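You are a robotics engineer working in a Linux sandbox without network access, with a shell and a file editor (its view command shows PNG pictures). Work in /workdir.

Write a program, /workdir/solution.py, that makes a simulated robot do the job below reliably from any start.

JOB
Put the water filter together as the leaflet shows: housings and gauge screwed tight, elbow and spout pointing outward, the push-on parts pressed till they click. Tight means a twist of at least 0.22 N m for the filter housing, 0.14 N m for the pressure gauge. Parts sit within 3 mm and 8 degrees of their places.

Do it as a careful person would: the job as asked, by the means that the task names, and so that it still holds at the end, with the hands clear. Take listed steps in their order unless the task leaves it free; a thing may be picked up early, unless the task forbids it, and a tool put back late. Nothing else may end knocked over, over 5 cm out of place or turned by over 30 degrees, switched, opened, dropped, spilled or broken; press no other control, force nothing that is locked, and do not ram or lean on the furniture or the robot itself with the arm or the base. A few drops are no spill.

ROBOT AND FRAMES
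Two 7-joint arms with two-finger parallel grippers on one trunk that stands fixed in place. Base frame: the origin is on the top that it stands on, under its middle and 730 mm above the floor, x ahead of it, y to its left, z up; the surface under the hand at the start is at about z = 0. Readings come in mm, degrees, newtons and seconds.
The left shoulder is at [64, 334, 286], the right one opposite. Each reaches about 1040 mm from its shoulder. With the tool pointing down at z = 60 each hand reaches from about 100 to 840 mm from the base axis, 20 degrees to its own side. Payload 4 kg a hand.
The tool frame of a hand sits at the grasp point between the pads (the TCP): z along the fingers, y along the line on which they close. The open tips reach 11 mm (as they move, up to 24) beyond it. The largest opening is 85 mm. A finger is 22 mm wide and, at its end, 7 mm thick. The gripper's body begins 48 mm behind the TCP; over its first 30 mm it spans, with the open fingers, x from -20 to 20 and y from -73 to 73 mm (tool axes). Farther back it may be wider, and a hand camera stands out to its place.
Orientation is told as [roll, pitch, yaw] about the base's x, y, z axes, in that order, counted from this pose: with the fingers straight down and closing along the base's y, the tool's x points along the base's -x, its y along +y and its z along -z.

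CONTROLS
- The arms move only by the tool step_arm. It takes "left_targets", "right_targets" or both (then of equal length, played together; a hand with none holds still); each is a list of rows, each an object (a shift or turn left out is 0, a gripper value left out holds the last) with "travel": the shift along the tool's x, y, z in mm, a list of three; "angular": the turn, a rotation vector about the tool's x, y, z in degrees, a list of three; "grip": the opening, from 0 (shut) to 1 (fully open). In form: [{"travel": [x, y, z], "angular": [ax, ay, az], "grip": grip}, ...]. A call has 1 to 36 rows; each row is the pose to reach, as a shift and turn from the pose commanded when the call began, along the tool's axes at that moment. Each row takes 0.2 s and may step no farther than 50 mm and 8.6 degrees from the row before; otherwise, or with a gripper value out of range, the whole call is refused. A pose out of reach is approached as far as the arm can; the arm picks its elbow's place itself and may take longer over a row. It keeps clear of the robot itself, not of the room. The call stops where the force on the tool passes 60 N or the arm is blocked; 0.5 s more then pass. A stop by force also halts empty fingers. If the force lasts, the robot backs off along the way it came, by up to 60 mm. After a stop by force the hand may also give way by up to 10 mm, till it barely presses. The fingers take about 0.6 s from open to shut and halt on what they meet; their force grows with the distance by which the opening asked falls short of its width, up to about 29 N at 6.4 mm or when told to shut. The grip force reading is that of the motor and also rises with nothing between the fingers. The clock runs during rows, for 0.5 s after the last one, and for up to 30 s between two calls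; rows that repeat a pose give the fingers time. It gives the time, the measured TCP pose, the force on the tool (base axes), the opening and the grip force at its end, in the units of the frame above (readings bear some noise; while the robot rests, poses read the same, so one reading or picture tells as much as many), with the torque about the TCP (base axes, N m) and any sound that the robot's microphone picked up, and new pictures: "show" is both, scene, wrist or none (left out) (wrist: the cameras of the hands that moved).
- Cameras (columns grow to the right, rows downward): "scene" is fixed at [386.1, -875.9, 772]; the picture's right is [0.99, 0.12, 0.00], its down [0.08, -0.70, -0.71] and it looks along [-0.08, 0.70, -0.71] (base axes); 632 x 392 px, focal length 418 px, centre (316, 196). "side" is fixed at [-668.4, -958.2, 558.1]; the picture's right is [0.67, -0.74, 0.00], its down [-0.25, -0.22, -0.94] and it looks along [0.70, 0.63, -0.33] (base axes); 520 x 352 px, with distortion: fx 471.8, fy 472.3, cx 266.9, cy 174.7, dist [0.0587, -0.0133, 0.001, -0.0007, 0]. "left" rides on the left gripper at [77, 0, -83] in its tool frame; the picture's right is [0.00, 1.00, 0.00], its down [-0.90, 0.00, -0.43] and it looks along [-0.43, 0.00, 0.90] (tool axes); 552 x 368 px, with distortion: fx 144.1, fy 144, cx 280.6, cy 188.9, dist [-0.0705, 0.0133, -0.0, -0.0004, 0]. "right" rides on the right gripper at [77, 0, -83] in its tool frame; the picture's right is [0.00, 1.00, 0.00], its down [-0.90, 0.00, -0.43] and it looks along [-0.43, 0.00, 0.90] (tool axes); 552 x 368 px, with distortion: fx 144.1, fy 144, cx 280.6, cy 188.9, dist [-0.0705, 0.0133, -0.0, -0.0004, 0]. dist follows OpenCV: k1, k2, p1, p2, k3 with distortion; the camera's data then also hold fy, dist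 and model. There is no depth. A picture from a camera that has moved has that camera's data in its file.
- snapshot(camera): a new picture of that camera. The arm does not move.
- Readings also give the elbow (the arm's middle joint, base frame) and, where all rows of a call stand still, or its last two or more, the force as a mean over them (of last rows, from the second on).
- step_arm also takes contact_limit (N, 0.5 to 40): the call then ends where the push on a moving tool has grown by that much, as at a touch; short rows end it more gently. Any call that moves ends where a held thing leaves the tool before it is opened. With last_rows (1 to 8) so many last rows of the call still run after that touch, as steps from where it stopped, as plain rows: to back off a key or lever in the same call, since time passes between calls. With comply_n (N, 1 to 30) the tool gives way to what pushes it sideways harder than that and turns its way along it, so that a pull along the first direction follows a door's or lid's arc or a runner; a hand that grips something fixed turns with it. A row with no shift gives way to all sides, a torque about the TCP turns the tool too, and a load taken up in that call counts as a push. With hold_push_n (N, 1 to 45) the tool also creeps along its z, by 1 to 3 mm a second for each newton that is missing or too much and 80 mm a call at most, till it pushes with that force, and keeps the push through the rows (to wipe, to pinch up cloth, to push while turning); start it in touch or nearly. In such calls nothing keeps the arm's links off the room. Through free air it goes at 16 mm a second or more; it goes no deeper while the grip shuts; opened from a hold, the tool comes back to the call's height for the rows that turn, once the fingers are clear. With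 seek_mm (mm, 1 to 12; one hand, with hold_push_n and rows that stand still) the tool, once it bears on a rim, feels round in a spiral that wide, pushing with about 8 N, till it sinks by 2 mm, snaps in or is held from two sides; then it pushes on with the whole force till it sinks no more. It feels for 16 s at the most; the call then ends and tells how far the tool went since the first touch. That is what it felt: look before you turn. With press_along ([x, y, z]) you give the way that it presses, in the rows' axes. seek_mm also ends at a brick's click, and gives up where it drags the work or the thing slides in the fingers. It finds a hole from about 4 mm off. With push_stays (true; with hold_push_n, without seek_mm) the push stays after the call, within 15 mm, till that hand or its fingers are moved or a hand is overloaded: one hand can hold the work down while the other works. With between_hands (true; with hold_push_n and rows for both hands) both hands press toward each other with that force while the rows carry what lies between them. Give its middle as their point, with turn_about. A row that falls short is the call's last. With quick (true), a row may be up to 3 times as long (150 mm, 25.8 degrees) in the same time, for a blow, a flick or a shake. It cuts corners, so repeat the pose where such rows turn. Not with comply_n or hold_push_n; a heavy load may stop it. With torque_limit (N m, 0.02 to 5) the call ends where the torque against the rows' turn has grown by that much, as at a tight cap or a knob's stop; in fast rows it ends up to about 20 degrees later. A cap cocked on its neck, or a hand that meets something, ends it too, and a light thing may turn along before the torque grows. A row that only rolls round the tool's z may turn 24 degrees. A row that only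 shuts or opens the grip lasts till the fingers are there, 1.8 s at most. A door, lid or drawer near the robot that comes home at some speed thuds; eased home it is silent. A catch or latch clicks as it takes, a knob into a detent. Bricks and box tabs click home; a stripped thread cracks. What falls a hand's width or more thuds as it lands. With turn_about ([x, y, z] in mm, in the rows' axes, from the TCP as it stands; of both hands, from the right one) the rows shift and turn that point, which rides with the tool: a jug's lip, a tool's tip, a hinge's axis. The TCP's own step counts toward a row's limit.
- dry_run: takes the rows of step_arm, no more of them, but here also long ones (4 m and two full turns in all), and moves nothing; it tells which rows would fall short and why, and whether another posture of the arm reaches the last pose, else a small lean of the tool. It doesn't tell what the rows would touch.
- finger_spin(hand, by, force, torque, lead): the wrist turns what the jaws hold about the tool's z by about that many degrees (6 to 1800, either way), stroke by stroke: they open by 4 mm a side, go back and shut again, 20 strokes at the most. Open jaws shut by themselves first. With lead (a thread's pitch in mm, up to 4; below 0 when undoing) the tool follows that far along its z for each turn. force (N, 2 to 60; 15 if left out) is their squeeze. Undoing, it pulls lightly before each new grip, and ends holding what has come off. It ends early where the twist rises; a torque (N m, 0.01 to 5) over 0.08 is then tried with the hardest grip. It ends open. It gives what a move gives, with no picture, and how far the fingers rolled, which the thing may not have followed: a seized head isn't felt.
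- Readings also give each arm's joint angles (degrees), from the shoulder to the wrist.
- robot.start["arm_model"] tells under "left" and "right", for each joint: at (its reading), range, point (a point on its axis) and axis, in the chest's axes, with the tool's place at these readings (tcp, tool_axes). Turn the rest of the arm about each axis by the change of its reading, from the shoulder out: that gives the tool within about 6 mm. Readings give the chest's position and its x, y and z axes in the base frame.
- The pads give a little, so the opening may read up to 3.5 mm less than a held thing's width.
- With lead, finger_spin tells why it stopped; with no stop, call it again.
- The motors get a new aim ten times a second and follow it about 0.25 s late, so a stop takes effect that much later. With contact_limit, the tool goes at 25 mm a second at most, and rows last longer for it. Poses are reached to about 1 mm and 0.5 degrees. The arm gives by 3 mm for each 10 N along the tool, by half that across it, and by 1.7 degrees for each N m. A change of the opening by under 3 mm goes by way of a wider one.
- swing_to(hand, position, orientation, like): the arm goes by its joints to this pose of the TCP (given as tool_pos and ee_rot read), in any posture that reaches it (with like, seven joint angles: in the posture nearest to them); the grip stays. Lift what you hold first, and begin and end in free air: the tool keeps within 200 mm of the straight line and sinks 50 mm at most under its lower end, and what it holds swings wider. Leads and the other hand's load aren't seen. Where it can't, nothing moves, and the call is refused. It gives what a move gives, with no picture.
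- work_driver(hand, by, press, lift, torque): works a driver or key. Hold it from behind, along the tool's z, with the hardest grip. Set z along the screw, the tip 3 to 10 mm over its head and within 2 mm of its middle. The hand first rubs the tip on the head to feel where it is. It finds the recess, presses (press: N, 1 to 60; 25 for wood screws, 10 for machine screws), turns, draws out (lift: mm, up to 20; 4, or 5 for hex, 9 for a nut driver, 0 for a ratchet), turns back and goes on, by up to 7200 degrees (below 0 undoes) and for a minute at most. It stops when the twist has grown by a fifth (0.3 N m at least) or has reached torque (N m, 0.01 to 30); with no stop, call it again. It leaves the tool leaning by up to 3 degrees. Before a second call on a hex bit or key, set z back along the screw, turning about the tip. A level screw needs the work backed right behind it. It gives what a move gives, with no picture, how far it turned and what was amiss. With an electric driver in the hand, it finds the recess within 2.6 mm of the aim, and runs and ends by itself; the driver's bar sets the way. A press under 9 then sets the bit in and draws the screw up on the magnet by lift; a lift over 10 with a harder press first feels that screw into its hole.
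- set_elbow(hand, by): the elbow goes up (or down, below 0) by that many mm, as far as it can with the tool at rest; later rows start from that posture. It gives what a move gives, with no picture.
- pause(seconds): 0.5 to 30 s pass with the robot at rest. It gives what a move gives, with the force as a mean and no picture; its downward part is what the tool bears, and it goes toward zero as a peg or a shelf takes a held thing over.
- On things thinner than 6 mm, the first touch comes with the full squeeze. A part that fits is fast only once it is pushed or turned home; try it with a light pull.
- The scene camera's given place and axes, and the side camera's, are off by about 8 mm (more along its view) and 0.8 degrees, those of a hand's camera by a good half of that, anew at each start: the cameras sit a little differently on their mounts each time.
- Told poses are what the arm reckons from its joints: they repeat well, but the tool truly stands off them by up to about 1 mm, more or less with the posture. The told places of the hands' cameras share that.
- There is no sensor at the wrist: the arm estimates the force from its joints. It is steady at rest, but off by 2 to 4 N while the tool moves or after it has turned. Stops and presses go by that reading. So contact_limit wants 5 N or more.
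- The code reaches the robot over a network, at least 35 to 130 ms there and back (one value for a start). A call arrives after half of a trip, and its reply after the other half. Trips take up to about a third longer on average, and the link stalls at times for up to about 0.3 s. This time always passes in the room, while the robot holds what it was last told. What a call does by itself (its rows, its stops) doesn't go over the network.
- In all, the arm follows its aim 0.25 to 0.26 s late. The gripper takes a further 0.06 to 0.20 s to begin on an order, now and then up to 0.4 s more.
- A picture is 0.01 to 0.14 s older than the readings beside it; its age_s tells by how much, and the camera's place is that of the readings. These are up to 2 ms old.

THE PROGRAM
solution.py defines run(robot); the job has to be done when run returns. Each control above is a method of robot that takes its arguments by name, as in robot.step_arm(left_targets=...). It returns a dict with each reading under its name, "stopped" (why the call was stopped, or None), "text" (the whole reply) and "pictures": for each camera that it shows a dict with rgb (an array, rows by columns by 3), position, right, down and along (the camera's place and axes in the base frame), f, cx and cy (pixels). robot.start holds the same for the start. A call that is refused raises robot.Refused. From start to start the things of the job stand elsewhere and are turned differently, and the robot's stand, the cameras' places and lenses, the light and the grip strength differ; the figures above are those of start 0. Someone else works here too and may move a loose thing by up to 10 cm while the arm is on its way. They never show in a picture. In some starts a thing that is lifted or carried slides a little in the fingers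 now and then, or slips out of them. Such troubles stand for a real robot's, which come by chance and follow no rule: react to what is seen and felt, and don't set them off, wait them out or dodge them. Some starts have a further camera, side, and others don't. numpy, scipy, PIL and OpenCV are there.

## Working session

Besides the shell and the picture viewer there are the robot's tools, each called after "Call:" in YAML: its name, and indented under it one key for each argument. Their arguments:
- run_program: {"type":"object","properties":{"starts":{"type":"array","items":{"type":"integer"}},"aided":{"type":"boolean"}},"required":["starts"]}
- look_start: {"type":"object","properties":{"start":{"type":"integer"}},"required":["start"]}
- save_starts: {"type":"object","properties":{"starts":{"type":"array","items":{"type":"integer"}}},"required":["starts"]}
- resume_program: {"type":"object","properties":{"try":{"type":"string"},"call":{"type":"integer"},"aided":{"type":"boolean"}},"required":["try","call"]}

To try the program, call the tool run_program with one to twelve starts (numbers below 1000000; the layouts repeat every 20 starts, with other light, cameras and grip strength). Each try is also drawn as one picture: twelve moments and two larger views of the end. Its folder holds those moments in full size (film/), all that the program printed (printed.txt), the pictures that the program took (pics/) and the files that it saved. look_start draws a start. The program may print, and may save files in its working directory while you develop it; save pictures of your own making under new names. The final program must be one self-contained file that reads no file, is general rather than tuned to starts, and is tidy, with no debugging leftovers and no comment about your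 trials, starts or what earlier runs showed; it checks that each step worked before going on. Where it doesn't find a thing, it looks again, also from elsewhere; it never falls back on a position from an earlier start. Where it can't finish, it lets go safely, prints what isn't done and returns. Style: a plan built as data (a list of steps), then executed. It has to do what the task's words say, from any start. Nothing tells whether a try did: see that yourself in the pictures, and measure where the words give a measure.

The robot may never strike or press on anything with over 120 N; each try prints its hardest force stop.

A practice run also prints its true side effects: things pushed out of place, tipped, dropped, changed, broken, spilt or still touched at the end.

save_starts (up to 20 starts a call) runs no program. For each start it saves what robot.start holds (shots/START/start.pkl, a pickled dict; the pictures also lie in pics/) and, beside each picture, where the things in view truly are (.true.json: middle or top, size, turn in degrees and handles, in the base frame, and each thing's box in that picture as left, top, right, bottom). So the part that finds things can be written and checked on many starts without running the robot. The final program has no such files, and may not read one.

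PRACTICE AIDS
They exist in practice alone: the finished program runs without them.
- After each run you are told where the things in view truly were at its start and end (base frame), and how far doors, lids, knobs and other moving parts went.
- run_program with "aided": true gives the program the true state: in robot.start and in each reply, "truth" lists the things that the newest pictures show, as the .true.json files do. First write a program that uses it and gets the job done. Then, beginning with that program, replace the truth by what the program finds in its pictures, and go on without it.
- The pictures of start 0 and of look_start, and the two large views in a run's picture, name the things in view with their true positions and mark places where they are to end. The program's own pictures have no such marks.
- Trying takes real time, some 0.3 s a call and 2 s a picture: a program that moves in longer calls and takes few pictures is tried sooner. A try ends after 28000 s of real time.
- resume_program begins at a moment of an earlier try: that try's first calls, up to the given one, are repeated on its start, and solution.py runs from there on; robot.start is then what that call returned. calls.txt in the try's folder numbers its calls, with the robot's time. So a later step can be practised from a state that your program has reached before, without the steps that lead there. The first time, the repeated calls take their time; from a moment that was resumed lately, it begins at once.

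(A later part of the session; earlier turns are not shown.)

Call:
run_program:
  starts: [48,49,50,51,56,58,59,53,43,65,67,72]
  aided: true

```text
start 48: the program ran to its end; ended at 577 s after 264 calls; force stops 0; side effects: wf guide1 is still touched; picture: runs/023_start48/film.png
truly, at the start (base frame, mm): filter base middle [269.0, 72.0, 28.0], turned -93.0 degrees; sealing ring middle [259.0, 466.0, 19.0], turned 96.0 degrees; white cartridge middle [428.0, 112.0, 49.0], turned -81.0 degrees; centering cap middle [422.0, 451.0, 8.0], turned 67.0 degrees; sealing ring middle [267.0, 386.0, 19.0], turned 96.0 degrees; black cartridge middle [18.0, 244.0, 49.0], turned -1.0 degrees; centering cap middle [525.0, 104.0, 8.0], turned 114.0 degrees; sealing ring middle [276.0, 307.0, 19.0], turned 96.0 degrees; green cartridge middle [422.0, 319.0, 49.0], turned -72.0 degrees; centering cap middle [108.0, 412.0, 8.0], turned 176.0 degrees; inlet screen middle [378.0, -143.0, 12.0], turned -24.0 degrees; spout collar middle [144.0, 6.0, 4.0], turned -171.0 degrees; filter housing middle [275.0, -145.0, 62.0], turned -58.0 degrees; filter housing middle [283.0, -421.0, 62.0], turned 52.0 degrees; filter housing middle [98.0, -228.0, 62.0], turned -28.0 degrees; inlet elbow middle [386.0, 42.0, 20.0], turned -93.0 degrees
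truly, at the end (base frame, mm): filter base middle [269.0, 72.0, 28.0], turned -93.0 degrees; sealing ring middle [298.0, 70.0, 28.0], turned 3.0 degrees; white cartridge middle [303.0, 155.0, 90.0], turned -84.0 degrees; centering cap middle [422.0, 451.0, 8.0], turned 67.0 degrees; sealing ring middle [295.0, -15.0, 28.0], turned 32.0 degrees; black cartridge middle [299.0, 71.0, 90.0], turned 158.0 degrees; centering cap middle [305.0, 155.0, 186.0], turned 141.0 degrees; sealing ring middle [302.0, 156.0, 28.0], turned -168.0 degrees; green cartridge middle [295.0, -15.0, 90.0], turned -86.0 degrees; centering cap middle [108.0, 412.0, 8.0], turned 176.0 degrees; inlet screen middle [378.0, -143.0, 12.0], turned -24.0 degrees; spout collar middle [144.0, 6.0, 4.0], turned -171.0 degrees; filter housing middle [275.0, -145.0, 62.0], turned -58.0 degrees; filter housing middle [283.0, -421.0, 62.0], turned 52.0 degrees; filter housing middle [98.0, -228.0, 62.0], turned -28.0 degrees; inlet elbow middle [386.0, 42.0, 20.0], turned -93.0 degrees
REFUSED swing_to it found no way there; nothing moved {'hand': 'right', 'position': [300.2901242312952, 74.11157364506482, 272.69586256147113], 'orientation': [-0.200000000000013, -15.199999999999983, -123.10923825268496], 'like': [58.80765357067868, 35.1567481851157, 0.0, 65.54438431534697, 0.0, 94.48429809767825, -1.8499475529246154]}
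~~~~~~~^^^^^^^^
    return _nx.concatenate(arrs, 0, dtype=dtype, casting=casting)
           ~~~~~~~~~~~~~~~^^^^^^^^^^^^^^^^^^^^^^^^^^^^^^^^^^^^^^^
ValueError: need at least one array to concatenate

real 1034

start 49: the program ran to its end; ended at 409 s after 243 calls; force stops 0; side effects: wf guide0 is still touched; picture: runs/023_start49/film.png
truly, at the start (base frame, mm): filter base middle [231.0, 170.0, 28.0], turned -96.0 degrees; sealing ring middle [212.0, 546.0, 19.0], turned 90.0 degrees; white cartridge middle [416.0, 417.0, 49.0], turned 112.0 degrees; centering cap middle [368.0, 151.0, 8.0], turned -21.0 degrees; sealing ring middle [212.0, 466.0, 19.0], turned 90.0 degrees; black cartridge middle [296.0, 477.0, 49.0], turned -111.0 degrees; centering cap middle [394.0, 348.0, 8.0], turned -44.0 degrees; sealing ring middle [212.0, 386.0, 19.0], turned 90.0 degrees; green cartridge middle [380.0, 232.0, 49.0], turned 114.0 degrees; centering cap middle [133.0, 441.0, 8.0], turned 19.0 degrees; inlet screen middle [459.0, 272.0, 12.0], turned -80.0 degrees; spout collar middle [390.0, -148.0, 4.0], turned -133.0 degrees; filter housing middle [74.0, -153.0, 62.0], turned -152.0 degrees; filter housing middle [326.0, -52.0, 62.0], turned 122.0 degrees; filter housing middle [281.0, -308.0, 62.0], turned 67.0 degrees; inlet elbow middle [437.0, -39.0, 20.0], turned 174.0 degrees
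truly, at the end (base frame, mm): filter base middle [231.0, 170.0, 28.0], turned -96.0 degrees; sealing ring middle [269.0, 251.0, 28.0], turned 81.0 degrees; white cartridge middle [271.0, 251.0, 90.0], turned 86.0 degrees; centering cap middle [269.0, 252.0, 186.0], turned -6.0 degrees; sealing ring middle [260.0, 167.0, 28.0], turned -7.0 degrees; black cartridge middle [261.0, 167.0, 90.0], turned 173.0 degrees; centering cap middle [394.0, 348.0, 8.0], turned -44.0 degrees; sealing ring middle [251.0, 83.0, 28.0], turned 45.0 degrees; green cartridge middle [252.0, 82.0, 90.0], turned 118.0 degrees; centering cap middle [133.0, 441.0, 8.0], turned 19.0 degrees; inlet screen middle [459.0, 272.0, 12.0], turned -80.0 degrees; spout collar middle [390.0, -148.0, 4.0], turned -133.0 degrees; filter housing middle [74.0, -153.0, 62.0], turned -152.0 degrees; filter housing middle [326.0, -52.0, 62.0], turned 122.0 degrees; filter housing middle [281.0, -308.0, 62.0], turned 67.0 degrees; inlet elbow middle [437.0, -39.0, 20.0], turned 174.0 degrees
~~~~~~~^^^^^^^^
    return _nx.concatenate(arrs, 0, dtype=dtype, casting=casting)
           ~~~~~~~~~~~~~~~^^^^^^^^^^^^^^^^^^^^^^^^^^^^^^^^^^^^^^^
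ValueError: need at least one array to concatenate

real 697

start 50: the program ran to its end; ended at 469 s after 254 calls; force stops 0; side effects: wf guide0 is still touched; picture: runs/023_start50/film.png
truly, at the start (base frame, mm): filter base middle [255.0, -120.0, 28.0], turned -90.0 degrees; sealing ring middle [196.0, 233.0, 19.0], turned 93.0 degrees; white cartridge middle [323.0, 61.0, 49.0], turned 99.0 degrees; centering cap middle [400.0, -132.0, 8.0], turned -65.0 degrees; sealing ring middle [200.0, 153.0, 19.0], turned 93.0 degrees; black cartridge middle [312.0, 311.0, 49.0], turned 64.0 degrees; centering cap middle [327.0, 146.0, 8.0], turned -162.0 degrees; sealing ring middle [203.0, 73.0, 19.0], turned 93.0 degrees; green cartridge middle [428.0, 88.0, 49.0], turned -177.0 degrees; centering cap middle [98.0, 27.0, 8.0], turned -31.0 degrees; inlet screen middle [338.0, -440.0, 12.0], turned -180.0 degrees; spout collar middle [139.0, -193.0, 4.0], turned -164.0 degrees; filter housing middle [303.0, -338.0, 62.0], turned -55.0 degrees; filter housing middle [502.0, -547.0, 62.0], turned -59.0 degrees; filter housing middle [27.0, -503.0, 62.0], turned -35.0 degrees; inlet elbow middle [154.0, -418.0, 20.0], turned 80.0 degrees
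truly, at the end (base frame, mm): filter base middle [255.0, -120.0, 28.0], turned -90.0 degrees; sealing ring middle [285.0, -121.0, 28.0], turned 123.0 degrees; white cartridge middle [285.0, -34.0, 90.0], turned 86.0 degrees; centering cap middle [286.0, -36.0, 185.0], turned -46.0 degrees; sealing ring middle [285.0, -35.0, 28.0], turned 92.0 degrees; black cartridge middle [286.0, -120.0, 90.0], turned 4.0 degrees; centering cap middle [327.0, 146.0, 8.0], turned -162.0 degrees; sealing ring middle [286.0, -204.0, 36.0], turned 92.0 degrees; green cartridge middle [285.0, -206.0, 90.0], turned 143.0 degrees; centering cap middle [98.0, 27.0, 8.0], turned -31.0 degrees; inlet screen middle [338.0, -440.0, 12.0], turned -180.0 degrees; spout collar middle [139.0, -193.0, 4.0], turned -164.0 degrees; filter housing middle [303.0, -338.0, 62.0], turned -55.0 degrees; filter housing middle [502.0, -547.0, 62.0], turned -59.0 degrees; filter housing middle [27.0, -503.0, 62.0], turned -35.0 degrees; inlet elbow middle [154.0, -418.0, 20.0], turned 80.0 degrees
~~~~~~~^^^^^^^^
    return _nx.concatenate(arrs, 0, dtype=dtype, casting=casting)
           ~~~~~~~~~~~~~~~^^^^^^^^^^^^^^^^^^^^^^^^^^^^^^^^^^^^^^^
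ValueError: need at least one array to concatenate

real 808

start 51: the program ran to its end; ended at 695 s after 330 calls; force stops 0; side effects: none; picture: runs/023_start51/film.png
truly, at the start (base frame, mm): filter base middle [255.0, 148.0, 28.0], turned -88.0 degrees; sealing ring middle [200.0, 532.0, 19.0], turned 91.0 degrees; white cartridge middle [311.0, 354.0, 49.0], turned -124.0 degrees; centering cap middle [114.0, 131.0, 8.0], turned 161.0 degrees; sealing ring middle [201.0, 452.0, 19.0], turned 91.0 degrees; black cartridge middle [441.0, 454.0, 49.0], turned -72.0 degrees; centering cap middle [422.0, 607.0, 8.0], turned -93.0 degrees; sealing ring middle [203.0, 372.0, 19.0], turned 91.0 degrees; green cartridge middle [399.0, 241.0, 49.0], turned 119.0 degrees; centering cap middle [427.0, 354.0, 8.0], turned 89.0 degrees; inlet screen middle [88.0, 71.0, 12.0], turned -83.0 degrees; spout collar middle [126.0, -156.0, 4.0], turned -143.0 degrees; filter housing middle [334.0, -62.0, 62.0], turned -93.0 degrees; filter housing middle [400.0, 135.0, 62.0], turned -110.0 degrees; filter housing middle [135.0, -52.0, 62.0], turned 83.0 degrees; inlet elbow middle [32.0, -167.0, 20.0], turned -7.0 degrees
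truly, at the end (base frame, mm): filter base middle [274.0, 158.0, 28.0], turned -90.0 degrees; sealing ring middle [305.0, 243.0, 28.0], turned -173.0 degrees; white cartridge middle [311.0, 354.0, 49.0], turned -124.0 degrees; centering cap middle [114.0, 131.0, 8.0], turned 161.0 degrees; sealing ring middle [304.0, 139.0, 43.0], turned -16.0 degrees; black cartridge middle [441.0, 454.0, 49.0], turned -72.0 degrees; centering cap middle [422.0, 607.0, 8.0], turned -93.0 degrees; sealing ring middle [421.0, 40.0, 2.0], turned 155.0 degrees; green cartridge middle [399.0, 241.0, 49.0], turned 119.0 degrees; centering cap middle [427.0, 354.0, 8.0], turned 89.0 degrees; inlet screen middle [88.0, 71.0, 12.0], turned -83.0 degrees; spout collar middle [126.0, -156.0, 4.0], turned -143.0 degrees; filter housing middle [334.0, -62.0, 62.0], turned -93.0 degrees; filter housing middle [400.0, 135.0, 62.0], turned -110.0 degrees; filter housing middle [135.0, -52.0, 62.0], turned 83.0 degrees; inlet elbow middle [32.0, -167.0, 20.0], turned -7.0 degrees
Stopped: the left hand did not get where it was sent. Not done: sealing ring, sealing ring, white cartridge, black cartridge, green cartridge, centering cap, centering cap, centering cap, filter housing, filter housing, filter housing, spout collar, valve, inlet screen, pressure gauge, month marker, valve knob, inlet elbow, spout
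real 927

start 56: the program ran to its end; ended at 1065 s after 602 calls; force stops 0; side effects: none; picture: runs/023_start56/film.png
truly, at the start (base frame, mm): filter base middle [246.0, 644.0, 28.0], turned 3.0 degrees; sealing ring middle [205.0, 941.0, 19.0], turned 93.0 degrees; white cartridge middle [369.0, 1049.0, 49.0], turned 60.0 degrees; centering cap middle [330.0, 772.0, 8.0], turned 86.0 degrees; sealing ring middle [208.0, 861.0, 19.0], turned 93.0 degrees; black cartridge middle [295.0, 975.0, 49.0], turned -151.0 degrees; centering cap middle [449.0, 811.0, 8.0], turned -36.0 degrees; sealing ring middle [212.0, 781.0, 19.0], turned 93.0 degrees; green cartridge middle [338.0, 875.0, 49.0], turned -60.0 degrees; centering cap middle [443.0, 689.0, 8.0], turned 29.0 degrees; inlet screen middle [381.0, 536.0, 12.0], turned 73.0 degrees; spout collar middle [94.0, 216.0, 4.0], turned 105.0 degrees; filter housing middle [282.0, 468.0, 62.0], turned 164.0 degrees; filter housing middle [279.0, 338.0, 62.0], turned 54.0 degrees; filter housing middle [146.0, 424.0, 62.0], turned -60.0 degrees; inlet elbow middle [262.0, 239.0, 20.0], turned -61.0 degrees
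truly, at the end (base frame, mm): filter base middle [246.0, 644.0, 28.0], turned 3.0 degrees; sealing ring middle [330.0, 678.0, 28.0], turned 126.0 degrees; white cartridge middle [159.0, 671.0, 90.0], turned 62.0 degrees; centering cap middle [330.0, 772.0, 8.0], turned 86.0 degrees; sealing ring middle [245.0, 674.0, 28.0], turned 94.0 degrees; black cartridge middle [245.0, 675.0, 90.0], turned -166.0 degrees; centering cap middle [449.0, 811.0, 8.0], turned -36.0 degrees; sealing ring middle [160.0, 670.0, 28.0], turned 104.0 degrees; green cartridge middle [271.0, 881.0, 23.0], turned -113.0 degrees; centering cap middle [443.0, 689.0, 8.0], turned 29.0 degrees; inlet screen middle [381.0, 536.0, 12.0], turned 73.0 degrees; spout collar middle [94.0, 216.0, 4.0], turned 105.0 degrees; filter housing middle [282.0, 468.0, 62.0], turned 164.0 degrees; filter housing middle [279.0, 338.0, 62.0], turned 54.0 degrees; filter housing middle [146.0, 424.0, 62.0], turned -60.0 degrees; inlet elbow middle [262.0, 239.0, 20.0], turned -61.0 degrees
  swing None [ 26.  -1.  23.   1. -31.   4.  22.]
Stopped: no green cartridge was found. Not done: green cartridge, centering cap, centering cap, centering cap, filter housing, filter housing, filter housing, spout collar, valve, inlet screen, pressure gauge, month marker, valve knob, inlet elbow, spout
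real 1698

start 58: the program ran to its end; ended at 278 s after 189 calls; force stops 0; side effects: wf guide0 is still touched; picture: runs/023_start58/film.png
truly, at the start (base frame, mm): filter base middle [243.0, 367.0, 28.0], turned -88.0 degrees; sealing ring middle [104.0, 713.0, 19.0], turned 89.0 degrees; white cartridge middle [411.0, 425.0, 49.0], turned 104.0 degrees; centering cap middle [320.0, 659.0, 8.0], turned 142.0 degrees; sealing ring middle [102.0, 633.0, 19.0], turned 89.0 degrees; black cartridge middle [339.0, 758.0, 49.0], turned -65.0 degrees; centering cap middle [393.0, 627.0, 8.0], turned -82.0 degrees; sealing ring middle [101.0, 553.0, 19.0], turned 89.0 degrees; green cartridge middle [274.0, 567.0, 49.0], turned -170.0 degrees; centering cap middle [276.0, 929.0, 8.0], turned -110.0 degrees; inlet screen middle [154.0, -1.0, 12.0], turned 26.0 degrees; spout collar middle [55.0, 166.0, 4.0], turned 14.0 degrees; filter housing middle [393.0, 279.0, 62.0], turned -56.0 degrees; filter housing middle [564.0, 210.0, 62.0], turned 56.0 degrees; filter housing middle [237.0, 26.0, 62.0], turned -141.0 degrees; inlet elbow middle [420.0, 362.0, 20.0], turned 96.0 degrees
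truly, at the end (base frame, mm): filter base middle [243.0, 367.0, 28.0], turned -88.0 degrees; sealing ring middle [272.0, 368.0, 28.0], turned 2.0 degrees; white cartridge middle [270.0, 453.0, 90.0], turned 116.0 degrees; centering cap middle [273.0, 452.0, 186.0], turned 143.0 degrees; sealing ring middle [276.0, 283.0, 28.0], turned 40.0 degrees; black cartridge middle [273.0, 368.0, 90.0], turned -83.0 degrees; centering cap middle [393.0, 627.0, 8.0], turned -82.0 degrees; sealing ring middle [270.0, 453.0, 28.0], turned 100.0 degrees; green cartridge middle [276.0, 283.0, 90.0], turned 100.0 degrees; centering cap middle [276.0, 929.0, 8.0], turned -110.0 degrees; inlet screen middle [154.0, -1.0, 12.0], turned 26.0 degrees; spout collar middle [55.0, 166.0, 4.0], turned 14.0 degrees; filter housing middle [393.0, 279.0, 62.0], turned -56.0 degrees; filter housing middle [564.0, 210.0, 62.0], turned 56.0 degrees; filter housing middle [237.0, 26.0, 62.0], turned -141.0 degrees; inlet elbow middle [420.0, 362.0, 20.0], turned 96.0 degrees
~~~~~~~^^^^^^^^
    return _nx.concatenate(arrs, 0, dtype=dtype, casting=casting)
           ~~~~~~~~~~~~~~~^^^^^^^^^^^^^^^^^^^^^^^^^^^^^^^^^^^^^^^
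ValueError: need at least one array to concatenate

real 525

start 59: the program ran to its end; ended at 377 s after 229 calls; force stops 0; side effects: wf mineral is still touched; picture: runs/023_start59/film.png
truly, at the start (base frame, mm): filter base middle [255.0, 180.0, 28.0], turned -90.0 degrees; sealing ring middle [233.0, 540.0, 19.0], turned 87.0 degrees; white cartridge middle [318.0, 452.0, 49.0], turned -82.0 degrees; centering cap middle [44.0, 453.0, 8.0], turned -76.0 degrees; sealing ring middle [229.0, 460.0, 19.0], turned 87.0 degrees; black cartridge middle [270.0, 724.0, 49.0], turned -151.0 degrees; centering cap middle [387.0, 148.0, 8.0], turned -146.0 degrees; sealing ring middle [225.0, 380.0, 19.0], turned 87.0 degrees; green cartridge middle [25.0, 244.0, 49.0], turned 93.0 degrees; centering cap middle [433.0, 224.0, 8.0], turned -111.0 degrees; inlet screen middle [353.0, -101.0, 12.0], turned 104.0 degrees; spout collar middle [320.0, -17.0, 4.0], turned -130.0 degrees; filter housing middle [421.0, -21.0, 62.0], turned 82.0 degrees; filter housing middle [220.0, -179.0, 62.0], turned 62.0 degrees; filter housing middle [457.0, -273.0, 62.0], turned -113.0 degrees; inlet elbow middle [478.0, 153.0, 20.0], turned -28.0 degrees
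truly, at the end (base frame, mm): filter base middle [255.0, 180.0, 28.0], turned -90.0 degrees; sealing ring middle [285.0, 179.0, 28.0], turned 26.0 degrees; white cartridge middle [286.0, 265.0, 90.0], turned -132.0 degrees; centering cap middle [44.0, 453.0, 8.0], turned -76.0 degrees; sealing ring middle [285.0, 266.0, 28.0], turned 96.0 degrees; black cartridge middle [285.0, 180.0, 90.0], turned -131.0 degrees; centering cap middle [387.0, 148.0, 8.0], turned -146.0 degrees; sealing ring middle [285.0, 95.0, 28.0], turned 35.0 degrees; green cartridge middle [208.0, -542.0, 434.0], turned 159.0 degrees; centering cap middle [433.0, 224.0, 8.0], turned -111.0 degrees; inlet screen middle [353.0, -101.0, 12.0], turned 104.0 degrees; spout collar middle [320.0, -17.0, 4.0], turned -130.0 degrees; filter housing middle [421.0, -21.0, 62.0], turned 82.0 degrees; filter housing middle [220.0, -179.0, 62.0], turned 62.0 degrees; filter housing middle [457.0, -273.0, 62.0], turned -113.0 degrees; inlet elbow middle [478.0, 153.0, 20.0], turned -28.0 degrees
REFUSED swing_to it found no way there; nothing moved {'hand': 'right', 'position': [286.3379136015596, 98.65186764600399, 273.3987640899384], 'orientation': [0.30000000000000676, -14.799999999999995, -120.52043977637408], 'like': [61.953596707352595, 37.03316994019094, 0.0, 61.94028372559481, 0.0, 95.8258770174593, -2.391947994389085]}
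REFUSED swing_to it found no way there; nothing moved {'hand': 'right', 'position': [259.99999999999994, 180.0, 303.3999999999999], 'orientation': [0.0, 0.0, -110.72730740904426], 'like': [68.5849312333563, 33.85136622434975, 0.0, 60.21923330447183, 0.0, 85.92940047117841, 0.6877613575994042]}
REFUSED swing_to it found no way there; nothing moved {'hand': 'right', 'position': [259.99999999999994, 180.0, 324.09999999999997], 'orientation': [0.0, 0.0, -110.72730740904426], 'like': [68.5849312333563, 33.72259093281308, 0.0, 56.66876783463962, 0.0, 89.60864123254728, 0.6877613575994042]}
REFUSED swing_to it found no way there; nothing moved {'hand': 'right', 'position': [259.99999999999994, 180.0, 343.29999999999995], 'orientation': [0.0, 0.0, -110.72730740904426], 'like': [68.5849312333563, 33.80001369218879, 0.0, 53.0338306255893, 0.0, 93.1661556822219, 0.6877613575994042]}
Stopped: the right hand did not get where it was sent. Not done: green cartridge, centering cap, centering cap, centering cap, filter housing, filter housing, filter housing, spout collar, valve, inlet screen, pressure gauge, month marker, valve knob, inlet elbow, spout
REFUSED swing_to it found no way there; nothing moved {'hand': 'right', 'position': [259.99999999999994, 180.0, 348.69999999999993], 'orientation': [0.0, 0.0, -110.72730740904426], 'like': [68.5849312333563, 33.859536242811934, 0.0, 51.94392418191454, 0.0, 94.19653957527352, 0.6877613575994042]}
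real 718

start 53: the program ran to its end; ended at 772 s after 318 calls; force stops 0; side effects: none; picture: runs/023_start53/film.png
truly, at the start (base frame, mm): filter base middle [334.0, 128.0, 28.0], turned 177.0 degrees; sealing ring middle [212.0, 446.0, 19.0], turned 90.0 degrees; white cartridge middle [340.0, 429.0, 49.0], turned 176.0 degrees; centering cap middle [397.0, 308.0, 8.0], turned -93.0 degrees; sealing ring middle [212.0, 366.0, 19.0], turned 90.0 degrees; black cartridge middle [105.0, 568.0, 49.0], turned -36.0 degrees; centering cap middle [406.0, 416.0, 8.0], turned -171.0 degrees; sealing ring middle [212.0, 286.0, 19.0], turned 90.0 degrees; green cartridge middle [108.0, 135.0, 49.0], turned -88.0 degrees; centering cap middle [336.0, 548.0, 8.0], turned -169.0 degrees; inlet screen middle [68.0, -78.0, 12.0], turned -32.0 degrees; spout collar middle [154.0, -377.0, 4.0], turned -161.0 degrees; filter housing middle [228.0, -46.0, 62.0], turned -62.0 degrees; filter housing middle [505.0, -334.0, 62.0], turned 129.0 degrees; filter housing middle [0.0, -119.0, 62.0], turned 12.0 degrees; inlet elbow middle [382.0, -34.0, 20.0], turned -84.0 degrees
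truly, at the end (base frame, mm): filter base middle [334.0, 128.0, 28.0], turned 177.0 degrees; sealing ring middle [332.0, 98.0, 28.0], turned 6.0 degrees; white cartridge middle [418.0, 94.0, 90.0], turned 123.0 degrees; centering cap middle [397.0, 308.0, 8.0], turned -93.0 degrees; sealing ring middle [248.0, 102.0, 28.0], turned -1.0 degrees; black cartridge middle [330.0, 515.0, 18.0], turned -79.0 degrees; centering cap middle [406.0, 416.0, 8.0], turned -171.0 degrees; sealing ring middle [417.0, 94.0, 28.0], turned 96.0 degrees; green cartridge middle [108.0, 135.0, 49.0], turned -88.0 degrees; centering cap middle [334.0, 556.0, 8.0], turned -169.0 degrees; inlet screen middle [68.0, -78.0, 12.0], turned -32.0 degrees; spout collar middle [154.0, -377.0, 4.0], turned -161.0 degrees; filter housing middle [228.0, -46.0, 62.0], turned -62.0 degrees; filter housing middle [505.0, -334.0, 62.0], turned 129.0 degrees; filter housing middle [0.0, -119.0, 62.0], turned 12.0 degrees; inlet elbow middle [382.0, -34.0, 20.0], turned -84.0 degrees
  swing stopped (left hand): the held thing left the tool; the commanded pose is now the measured one [-44.   0.  -5.  -0.  -0.  -0.   0.]
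Stopped: no black cartridge was found. Not done: black cartridge, green cartridge, centering cap, centering cap, centering cap, filter housing, filter housing, filter housing, spout collar, valve, inlet screen, pressure gauge, month marker, valve knob, inlet elbow, spout
real 1155

start 43: the program ran to its end; ended at 545 s after 347 calls; force stops 0; side effects: wf guide0 is still touched; picture: runs/023_start43/film.png
truly, at the start (base frame, mm): filter base middle [335.0, -209.0, 28.0], turned -7.0 degrees; sealing ring middle [148.0, 104.0, 19.0], turned 92.0 degrees; white cartridge middle [258.0, 61.0, 49.0], turned -17.0 degrees; centering cap middle [329.0, 104.0, 8.0], turned -115.0 degrees; sealing ring middle [151.0, 24.0, 19.0], turned 92.0 degrees; black cartridge middle [366.0, -9.0, 49.0], turned 26.0 degrees; centering cap middle [363.0, -78.0, 8.0], turned -167.0 degrees; sealing ring middle [155.0, -56.0, 19.0], turned 92.0 degrees; green cartridge middle [237.0, -58.0, 49.0], turned 165.0 degrees; centering cap middle [335.0, 182.0, 8.0], turned -60.0 degrees; inlet screen middle [133.0, -235.0, 12.0], turned 38.0 degrees; spout collar middle [164.0, -371.0, 4.0], turned 12.0 degrees; filter housing middle [403.0, -363.0, 62.0], turned 17.0 degrees; filter housing middle [74.0, -440.0, 62.0], turned -26.0 degrees; filter housing middle [315.0, -408.0, 62.0], turned -121.0 degrees; inlet elbow middle [180.0, -479.0, 20.0], turned 87.0 degrees
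truly, at the end (base frame, mm): filter base middle [335.0, -209.0, 28.0], turned -7.0 degrees; sealing ring middle [424.0, -190.0, 28.0], turned 115.0 degrees; white cartridge middle [254.0, -169.0, 90.0], turned -33.0 degrees; centering cap middle [256.0, -168.0, 185.0], turned -143.0 degrees; sealing ring middle [338.0, -180.0, 28.0], turned 85.0 degrees; black cartridge middle [340.0, -180.0, 90.0], turned 20.0 degrees; centering cap middle [363.0, -78.0, 8.0], turned -167.0 degrees; sealing ring middle [255.0, -171.0, 28.0], turned 85.0 degrees; green cartridge middle [424.0, -189.0, 90.0], turned 124.0 degrees; inlet screen middle [133.0, -235.0, 12.0], turned 38.0 degrees; spout collar middle [164.0, -371.0, 4.0], turned 12.0 degrees; filter housing middle [403.0, -363.0, 62.0], turned 17.0 degrees; filter housing middle [74.0, -440.0, 62.0], turned -26.0 degrees; filter housing middle [315.0, -408.0, 62.0], turned -121.0 degrees; inlet elbow middle [180.0, -479.0, 20.0], turned 87.0 degrees; pressure gauge middle [347.0, -528.0, 14.0], turned 171.0 degrees
~~~~~~~^^^^^^^^
    return _nx.concatenate(arrs, 0, dtype=dtype, casting=casting)
           ~~~~~~~~~~~~~~~^^^^^^^^^^^^^^^^^^^^^^^^^^^^^^^^^^^^^^^
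ValueError: need at least one array to concatenate

real 1052

start 65: the program ran to its end; ended at 546 s after 239 calls; force stops 0; side effects: wf guide2 is still touched; picture: runs/023_start65/film.png
truly, at the start (base frame, mm): filter base middle [255.0, 30.0, 28.0], turned -90.0 degrees; sealing ring middle [207.0, 444.0, 19.0], turned 88.0 degrees; white cartridge middle [96.0, 65.0, 49.0], turned 74.0 degrees; centering cap middle [16.0, 134.0, 8.0], turned -120.0 degrees; sealing ring middle [204.0, 364.0, 19.0], turned 88.0 degrees; black cartridge middle [353.0, 236.0, 49.0], turned 93.0 degrees; centering cap middle [444.0, 42.0, 8.0], turned 173.0 degrees; sealing ring middle [201.0, 285.0, 19.0], turned 88.0 degrees; green cartridge middle [447.0, -36.0, 49.0], turned -11.0 degrees; centering cap middle [316.0, 327.0, 8.0], turned 12.0 degrees; inlet screen middle [381.0, 153.0, 12.0], turned 8.0 degrees; spout collar middle [239.0, -175.0, 4.0], turned -156.0 degrees; filter housing middle [441.0, -114.0, 62.0], turned -10.0 degrees; filter housing middle [351.0, -308.0, 62.0], turned -85.0 degrees; filter housing middle [187.0, -296.0, 62.0], turned 105.0 degrees; inlet elbow middle [153.0, -156.0, 20.0], turned 143.0 degrees
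truly, at the end (base frame, mm): filter base middle [255.0, 30.0, 28.0], turned -90.0 degrees; sealing ring middle [285.0, 29.0, 36.0], turned 8.0 degrees; white cartridge middle [285.0, 115.0, 90.0], turned 114.0 degrees; centering cap middle [16.0, 134.0, 8.0], turned -120.0 degrees; sealing ring middle [285.0, -54.0, 36.0], turned 179.0 degrees; black cartridge middle [285.0, 31.0, 90.0], turned 93.0 degrees; centering cap middle [444.0, 42.0, 8.0], turned 173.0 degrees; sealing ring middle [285.0, 114.0, 28.0], turned -162.0 degrees; green cartridge middle [285.0, -54.0, 90.0], turned -21.0 degrees; centering cap middle [285.0, 115.0, 183.0], turned -29.0 degrees; inlet screen middle [381.0, 153.0, 12.0], turned 8.0 degrees; spout collar middle [239.0, -175.0, 4.0], turned -156.0 degrees; filter housing middle [441.0, -114.0, 62.0], turned -10.0 degrees; filter housing middle [351.0, -308.0, 62.0], turned -85.0 degrees; filter housing middle [187.0, -296.0, 62.0], turned 105.0 degrees; inlet elbow middle [153.0, -156.0, 20.0], turned 143.0 degrees
~~~~~~~^^^^^^^^
    return _nx.concatenate(arrs, 0, dtype=dtype, casting=casting)
           ~~~~~~~~~~~~~~~^^^^^^^^^^^^^^^^^^^^^^^^^^^^^^^^^^^^^^^
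ValueError: need at least one array to concatenate

real 999

start 67: the program ran to its end; ended at 375 s after 208 calls; force stops 0; side effects: wf guide0 is still touched; picture: runs/023_start67/film.png
truly, at the start (base frame, mm): filter base middle [188.0, -82.0, 28.0], turned -85.0 degrees; sealing ring middle [163.0, 307.0, 19.0], turned 89.0 degrees; white cartridge middle [324.0, 14.0, 49.0], turned -34.0 degrees; centering cap middle [320.0, 416.0, 8.0], turned -166.0 degrees; sealing ring middle [162.0, 227.0, 19.0], turned 89.0 degrees; black cartridge middle [52.0, 204.0, 49.0], turned -121.0 degrees; centering cap middle [294.0, 251.0, 8.0], turned -78.0 degrees; sealing ring middle [161.0, 147.0, 19.0], turned 89.0 degrees; green cartridge middle [386.0, 138.0, 49.0], turned -53.0 degrees; centering cap middle [303.0, 324.0, 8.0], turned -52.0 degrees; inlet screen middle [414.0, -299.0, 12.0], turned -105.0 degrees; spout collar middle [-25.0, -242.0, 4.0], turned 34.0 degrees; filter housing middle [447.0, -48.0, 62.0], turned 140.0 degrees; filter housing middle [467.0, -261.0, 62.0], turned 88.0 degrees; filter housing middle [410.0, -494.0, 62.0], turned 46.0 degrees; inlet elbow middle [26.0, -115.0, 20.0], turned -129.0 degrees
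truly, at the end (base frame, mm): filter base middle [188.0, -82.0, 28.0], turned -85.0 degrees; sealing ring middle [225.0, -164.0, 28.0], turned 55.0 degrees; white cartridge middle [211.0, 5.0, 90.0], turned -49.0 degrees; centering cap middle [212.0, 5.0, 185.0], turned 108.0 degrees; sealing ring middle [218.0, -79.0, 28.0], turned 114.0 degrees; black cartridge middle [218.0, -79.0, 90.0], turned 144.0 degrees; centering cap middle [294.0, 251.0, 8.0], turned -78.0 degrees; sealing ring middle [210.0, 6.0, 28.0], turned 96.0 degrees; green cartridge middle [226.0, -164.0, 90.0], turned -98.0 degrees; centering cap middle [303.0, 324.0, 8.0], turned -52.0 degrees; inlet screen middle [414.0, -299.0, 12.0], turned -105.0 degrees; spout collar middle [-25.0, -242.0, 4.0], turned 34.0 degrees; filter housing middle [447.0, -48.0, 62.0], turned 140.0 degrees; filter housing middle [467.0, -261.0, 62.0], turned 88.0 degrees; filter housing middle [410.0, -494.0, 62.0], turned 46.0 degrees; inlet elbow middle [26.0, -115.0, 20.0], turned -129.0 degrees
REFUSED swing_to it found no way there; nothing moved {'hand': 'right', 'position': [165.03359018256876, 308.53718252982827, 195.64049313941126], 'orientation': [0.0, -7.999999999999998, -160.0], 'like': [77.4345050695086, 57.5316393343867, 0.0, 34.21410396806384, 0.0, 92.58032703377874, -57.17979944398364]}
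~~~~~~~^^^^^^^^
    return _nx.concatenate(arrs, 0, dtype=dtype, casting=casting)
           ~~~~~~~~~~~~~~~^^^^^^^^^^^^^^^^^^^^^^^^^^^^^^^^^^^^^^^
ValueError: need at least one array to concatenate

real 667

start 72: the program ran to its end; ended at 496 s after 237 calls; force stops 0; side effects: none; picture: runs/023_start72/film.png
truly, at the start (base frame, mm): filter base middle [246.0, 484.0, 28.0], turned -89.0 degrees; sealing ring middle [229.0, 849.0, 19.0], turned 97.0 degrees; white cartridge middle [393.0, 522.0, 49.0], turned 11.0 degrees; centering cap middle [71.0, 559.0, 8.0], turned 119.0 degrees; sealing ring middle [239.0, 769.0, 19.0], turned 97.0 degrees; black cartridge middle [422.0, 838.0, 49.0], turned -92.0 degrees; centering cap middle [345.0, 757.0, 8.0], turned 35.0 degrees; sealing ring middle [249.0, 690.0, 19.0], turned 97.0 degrees; green cartridge middle [66.0, 849.0, 49.0], turned -61.0 degrees; centering cap middle [523.0, 518.0, 8.0], turned 157.0 degrees; inlet screen middle [102.0, 492.0, 12.0], turned -107.0 degrees; spout collar middle [350.0, 281.0, 4.0], turned -93.0 degrees; filter housing middle [340.0, 150.0, 62.0], turned -27.0 degrees; filter housing middle [498.0, 126.0, 62.0], turned 122.0 degrees; filter housing middle [348.0, 60.0, 62.0], turned -75.0 degrees; inlet elbow middle [414.0, 439.0, 20.0], turned 164.0 degrees
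truly, at the end (base frame, mm): filter base middle [246.0, 476.0, 28.0], turned -90.0 degrees; sealing ring middle [290.0, 387.0, 39.0], turned 78.0 degrees; white cartridge middle [393.0, 522.0, 49.0], turned 11.0 degrees; centering cap middle [71.0, 559.0, 8.0], turned 119.0 degrees; sealing ring middle [276.0, 476.0, 28.0], turned 106.0 degrees; black cartridge middle [422.0, 838.0, 49.0], turned -92.0 degrees; centering cap middle [345.0, 757.0, 8.0], turned 35.0 degrees; sealing ring middle [276.0, 560.0, 28.0], turned 17.0 degrees; green cartridge middle [66.0, 849.0, 49.0], turned -61.0 degrees; centering cap middle [523.0, 518.0, 8.0], turned 157.0 degrees; inlet screen middle [102.0, 492.0, 12.0], turned -107.0 degrees; spout collar middle [350.0, 281.0, 4.0], turned -93.0 degrees; filter housing middle [340.0, 150.0, 62.0], turned -27.0 degrees; filter housing middle [498.0, 126.0, 62.0], turned 122.0 degrees; filter housing middle [348.0, 60.0, 62.0], turned -75.0 degrees; inlet elbow middle [414.0, 439.0, 20.0], turned 164.0 degrees
Stopped: no sealing ring was found. Not done: sealing ring, white cartridge, black cartridge, green cartridge, centering cap, centering cap, centering cap, filter housing, filter housing, filter housing, spout collar, valve, inlet screen, pressure gauge, month marker, valve knob, inlet elbow, spout
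real 716
```

```bash
cd /workdir; for s in 50 65; do grep -B3 -E "seated" runs/023_start$s/trace.txt | grep -E "seated| on " | head -6 | cut -c1-110; done; for s in 51 72; do echo == $s; grep -vE "follow True|base True| look |load|press 3|STEP" runs/023_start$s/trace.txt | cut -c1-130 | sed -n '2,26p'; done
```

```text
[98|265]  on [285.6 -34.7  29.8] []
[102|269]  seated [ 0.3 -0.1 -0.2 -0.   0.2  0. ] sup 0.85 0.70 []
[122|298]  on [ 286.3 -120.3   33.1] []
[126|302]  seated [ 0.2 -0.1  2.8  0.2 -1.4  0. ] sup 0.80 0.85 []
[154|336]  on [ 286.3 -204.9   31.5] []
[158|340]  seated [ 0.5 -0.   2.2 -0.3 -0.7  0. ] sup 0.76 0.83 []
[76|320]  on [285.4 113.7  28.1] []
[80|324]  seated [-0.   0.2  0.1  0.7 -0.   0. ] sup 0.85 0.85 []
[104|358]  on [284.9  30.8  32.7] []
[108|362]  seated [-0.  -0.2  3.  -1.2  3.   0. ] sup 0.83 0.62 []
[133|402]  on [283.9 -55.8  32.7] []
[137|406]  seated [ 0.2  0.2  3.1 -1.3 -4.1  0. ] sup 0.77 0.67 []
== 51
[23|81] CHOOSE 0 sealing ring [200.8 532.8  17.    0. ] left lean 8 tw 0 yaw -320 via None
[40|115]  press 7  [282.6 233.   36.4] -> [281.8 232.4  32.1]  
[40|115]  on [281.8 232.4  32.1] []
[44|120] TROUBLE the sealing ring does not sit right
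[48|122] CHOOSE 0 sealing ring [281.9 232.4  32.5 -87.9] right lean 0 tw 0 yaw -318 via None
[68|156]  press 7  [281.7 234.1  28.2] -> [281.8 234.1  27.8]  
[68|156]  on [281.8 234.1  27.8] []
[72|162]  seated [ 0.4  0.7  1.8 -3.8  3.3  0. ] sup 0.80 0.77 []
[76|164] CHOOSE 1 sealing ring [202.  452.5  17.    0. ] left lean 15 tw 0 yaw -320 via None
[96|197]  press 7  [284.2 146.9  41.1] -> [284.7 147.4  39.7]  
[120|219]  peck 8 caught 39.7 found [-1.4  2. ] []
[122|222]  press 7  [283.1 149.3  31.2] -> [283.1 149.2  31.1]  
[122|222]  on [283.1 149.2  31.1] []
[126|226] TROUBLE the sealing ring does not sit right
[130|228] CHOOSE 1 sealing ring [282.9 149.   31.  -88.5] right lean 0 tw 0 yaw -308 via None
[143|252] TROUBLE the sealing ring is not in the fingers
[147|253] CHOOSE 1 sealing ring [284.4 145.7  31.  -88.5] right lean 0 tw 0 yaw -308 via None
[155|262]  LOST [('sealing ring', array([288.9, 146.7,  31. , -88.5]))] sup 0.23 like 0.11
[180|338] SEARCH 1 missing ['sealing ring'] []
[180|338]  follow False [0. 0. 0. 0.] sup 0.23 like 0.11
[222|458] SEARCH 1 missing ['sealing ring'] []
[222|458] CHOOSE 1 sealing ring [203.2 372.5  17.    0. ] right lean 15 tw 0 yaw -40 via None
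[238|493]  base False [20.  11.1  0.  -1.8] sup 0.80
[243|500] TROUBLE the right hand did not get where it was sent
[299|642] SEARCH 1 missing ['sealing ring'] []
== 72
[21|80] CHOOSE 0 sealing ring [249.1 690.1  17.    0. ] left lean 0 tw 0 yaw -320 via None
[37|117]  press 7  [273.7 570.   27.1] -> [273.7 570.   27.1]  
[37|117]  on [273.7 570.   27.1] []
[41|121]  seated [ 0.4 -0.4 -0.5 -0.8  0.9  0. ] sup 0.91 0.52 []
[45|123] CHOOSE 1 sealing ring [238.8 769.5  17.    0. ] left lean 0 tw 0 yaw -320 via None
[61|147]  press 7  [276.1 483.9  28.1] -> [276.2 484.   27.7]  
[61|147]  on [276.2 484.   27.7] []
[65|151]  seated [ 0.3 -0.   0.2 -1.   0.7  0. ] sup 0.88 0.81 []
[69|153] CHOOSE 2 sealing ring [228.6 849.   17.    0. ] left lean 8 tw 0 yaw -30 via None
[86|179]  press 7  [276.4 400.7  32.9] -> [276.2 400.6  32.5]  
[86|179]  on [276.2 400.6  32.5] []
[90|183] TROUBLE the sealing ring does not sit right
[94|185] CHOOSE 2 sealing ring [276.5 400.4  33.6 -89.7] left lean 8 tw 0 yaw -320 via None
[102|196] TROUBLE the sealing ring is not in the fingers
[106|198] CHOOSE 2 sealing ring [278.8 402.3  33.6 -89.7] left lean 8 tw 0 yaw -310 via None
[109|201]  LOST [('sealing ring', array([278.8, 402.3,  33.6, -89.7]))] sup 0.21 like 0.00
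[140|281] SEARCH 1 missing ['sealing ring'] []
[186|390] SEARCH 1 missing ['sealing ring'] []
[186|390] TROUBLE no sealing ring was found
[233|492] SEARCH 1 missing ['sealing ring'] []
[233|492] TROUBLE no sealing ring was found
```

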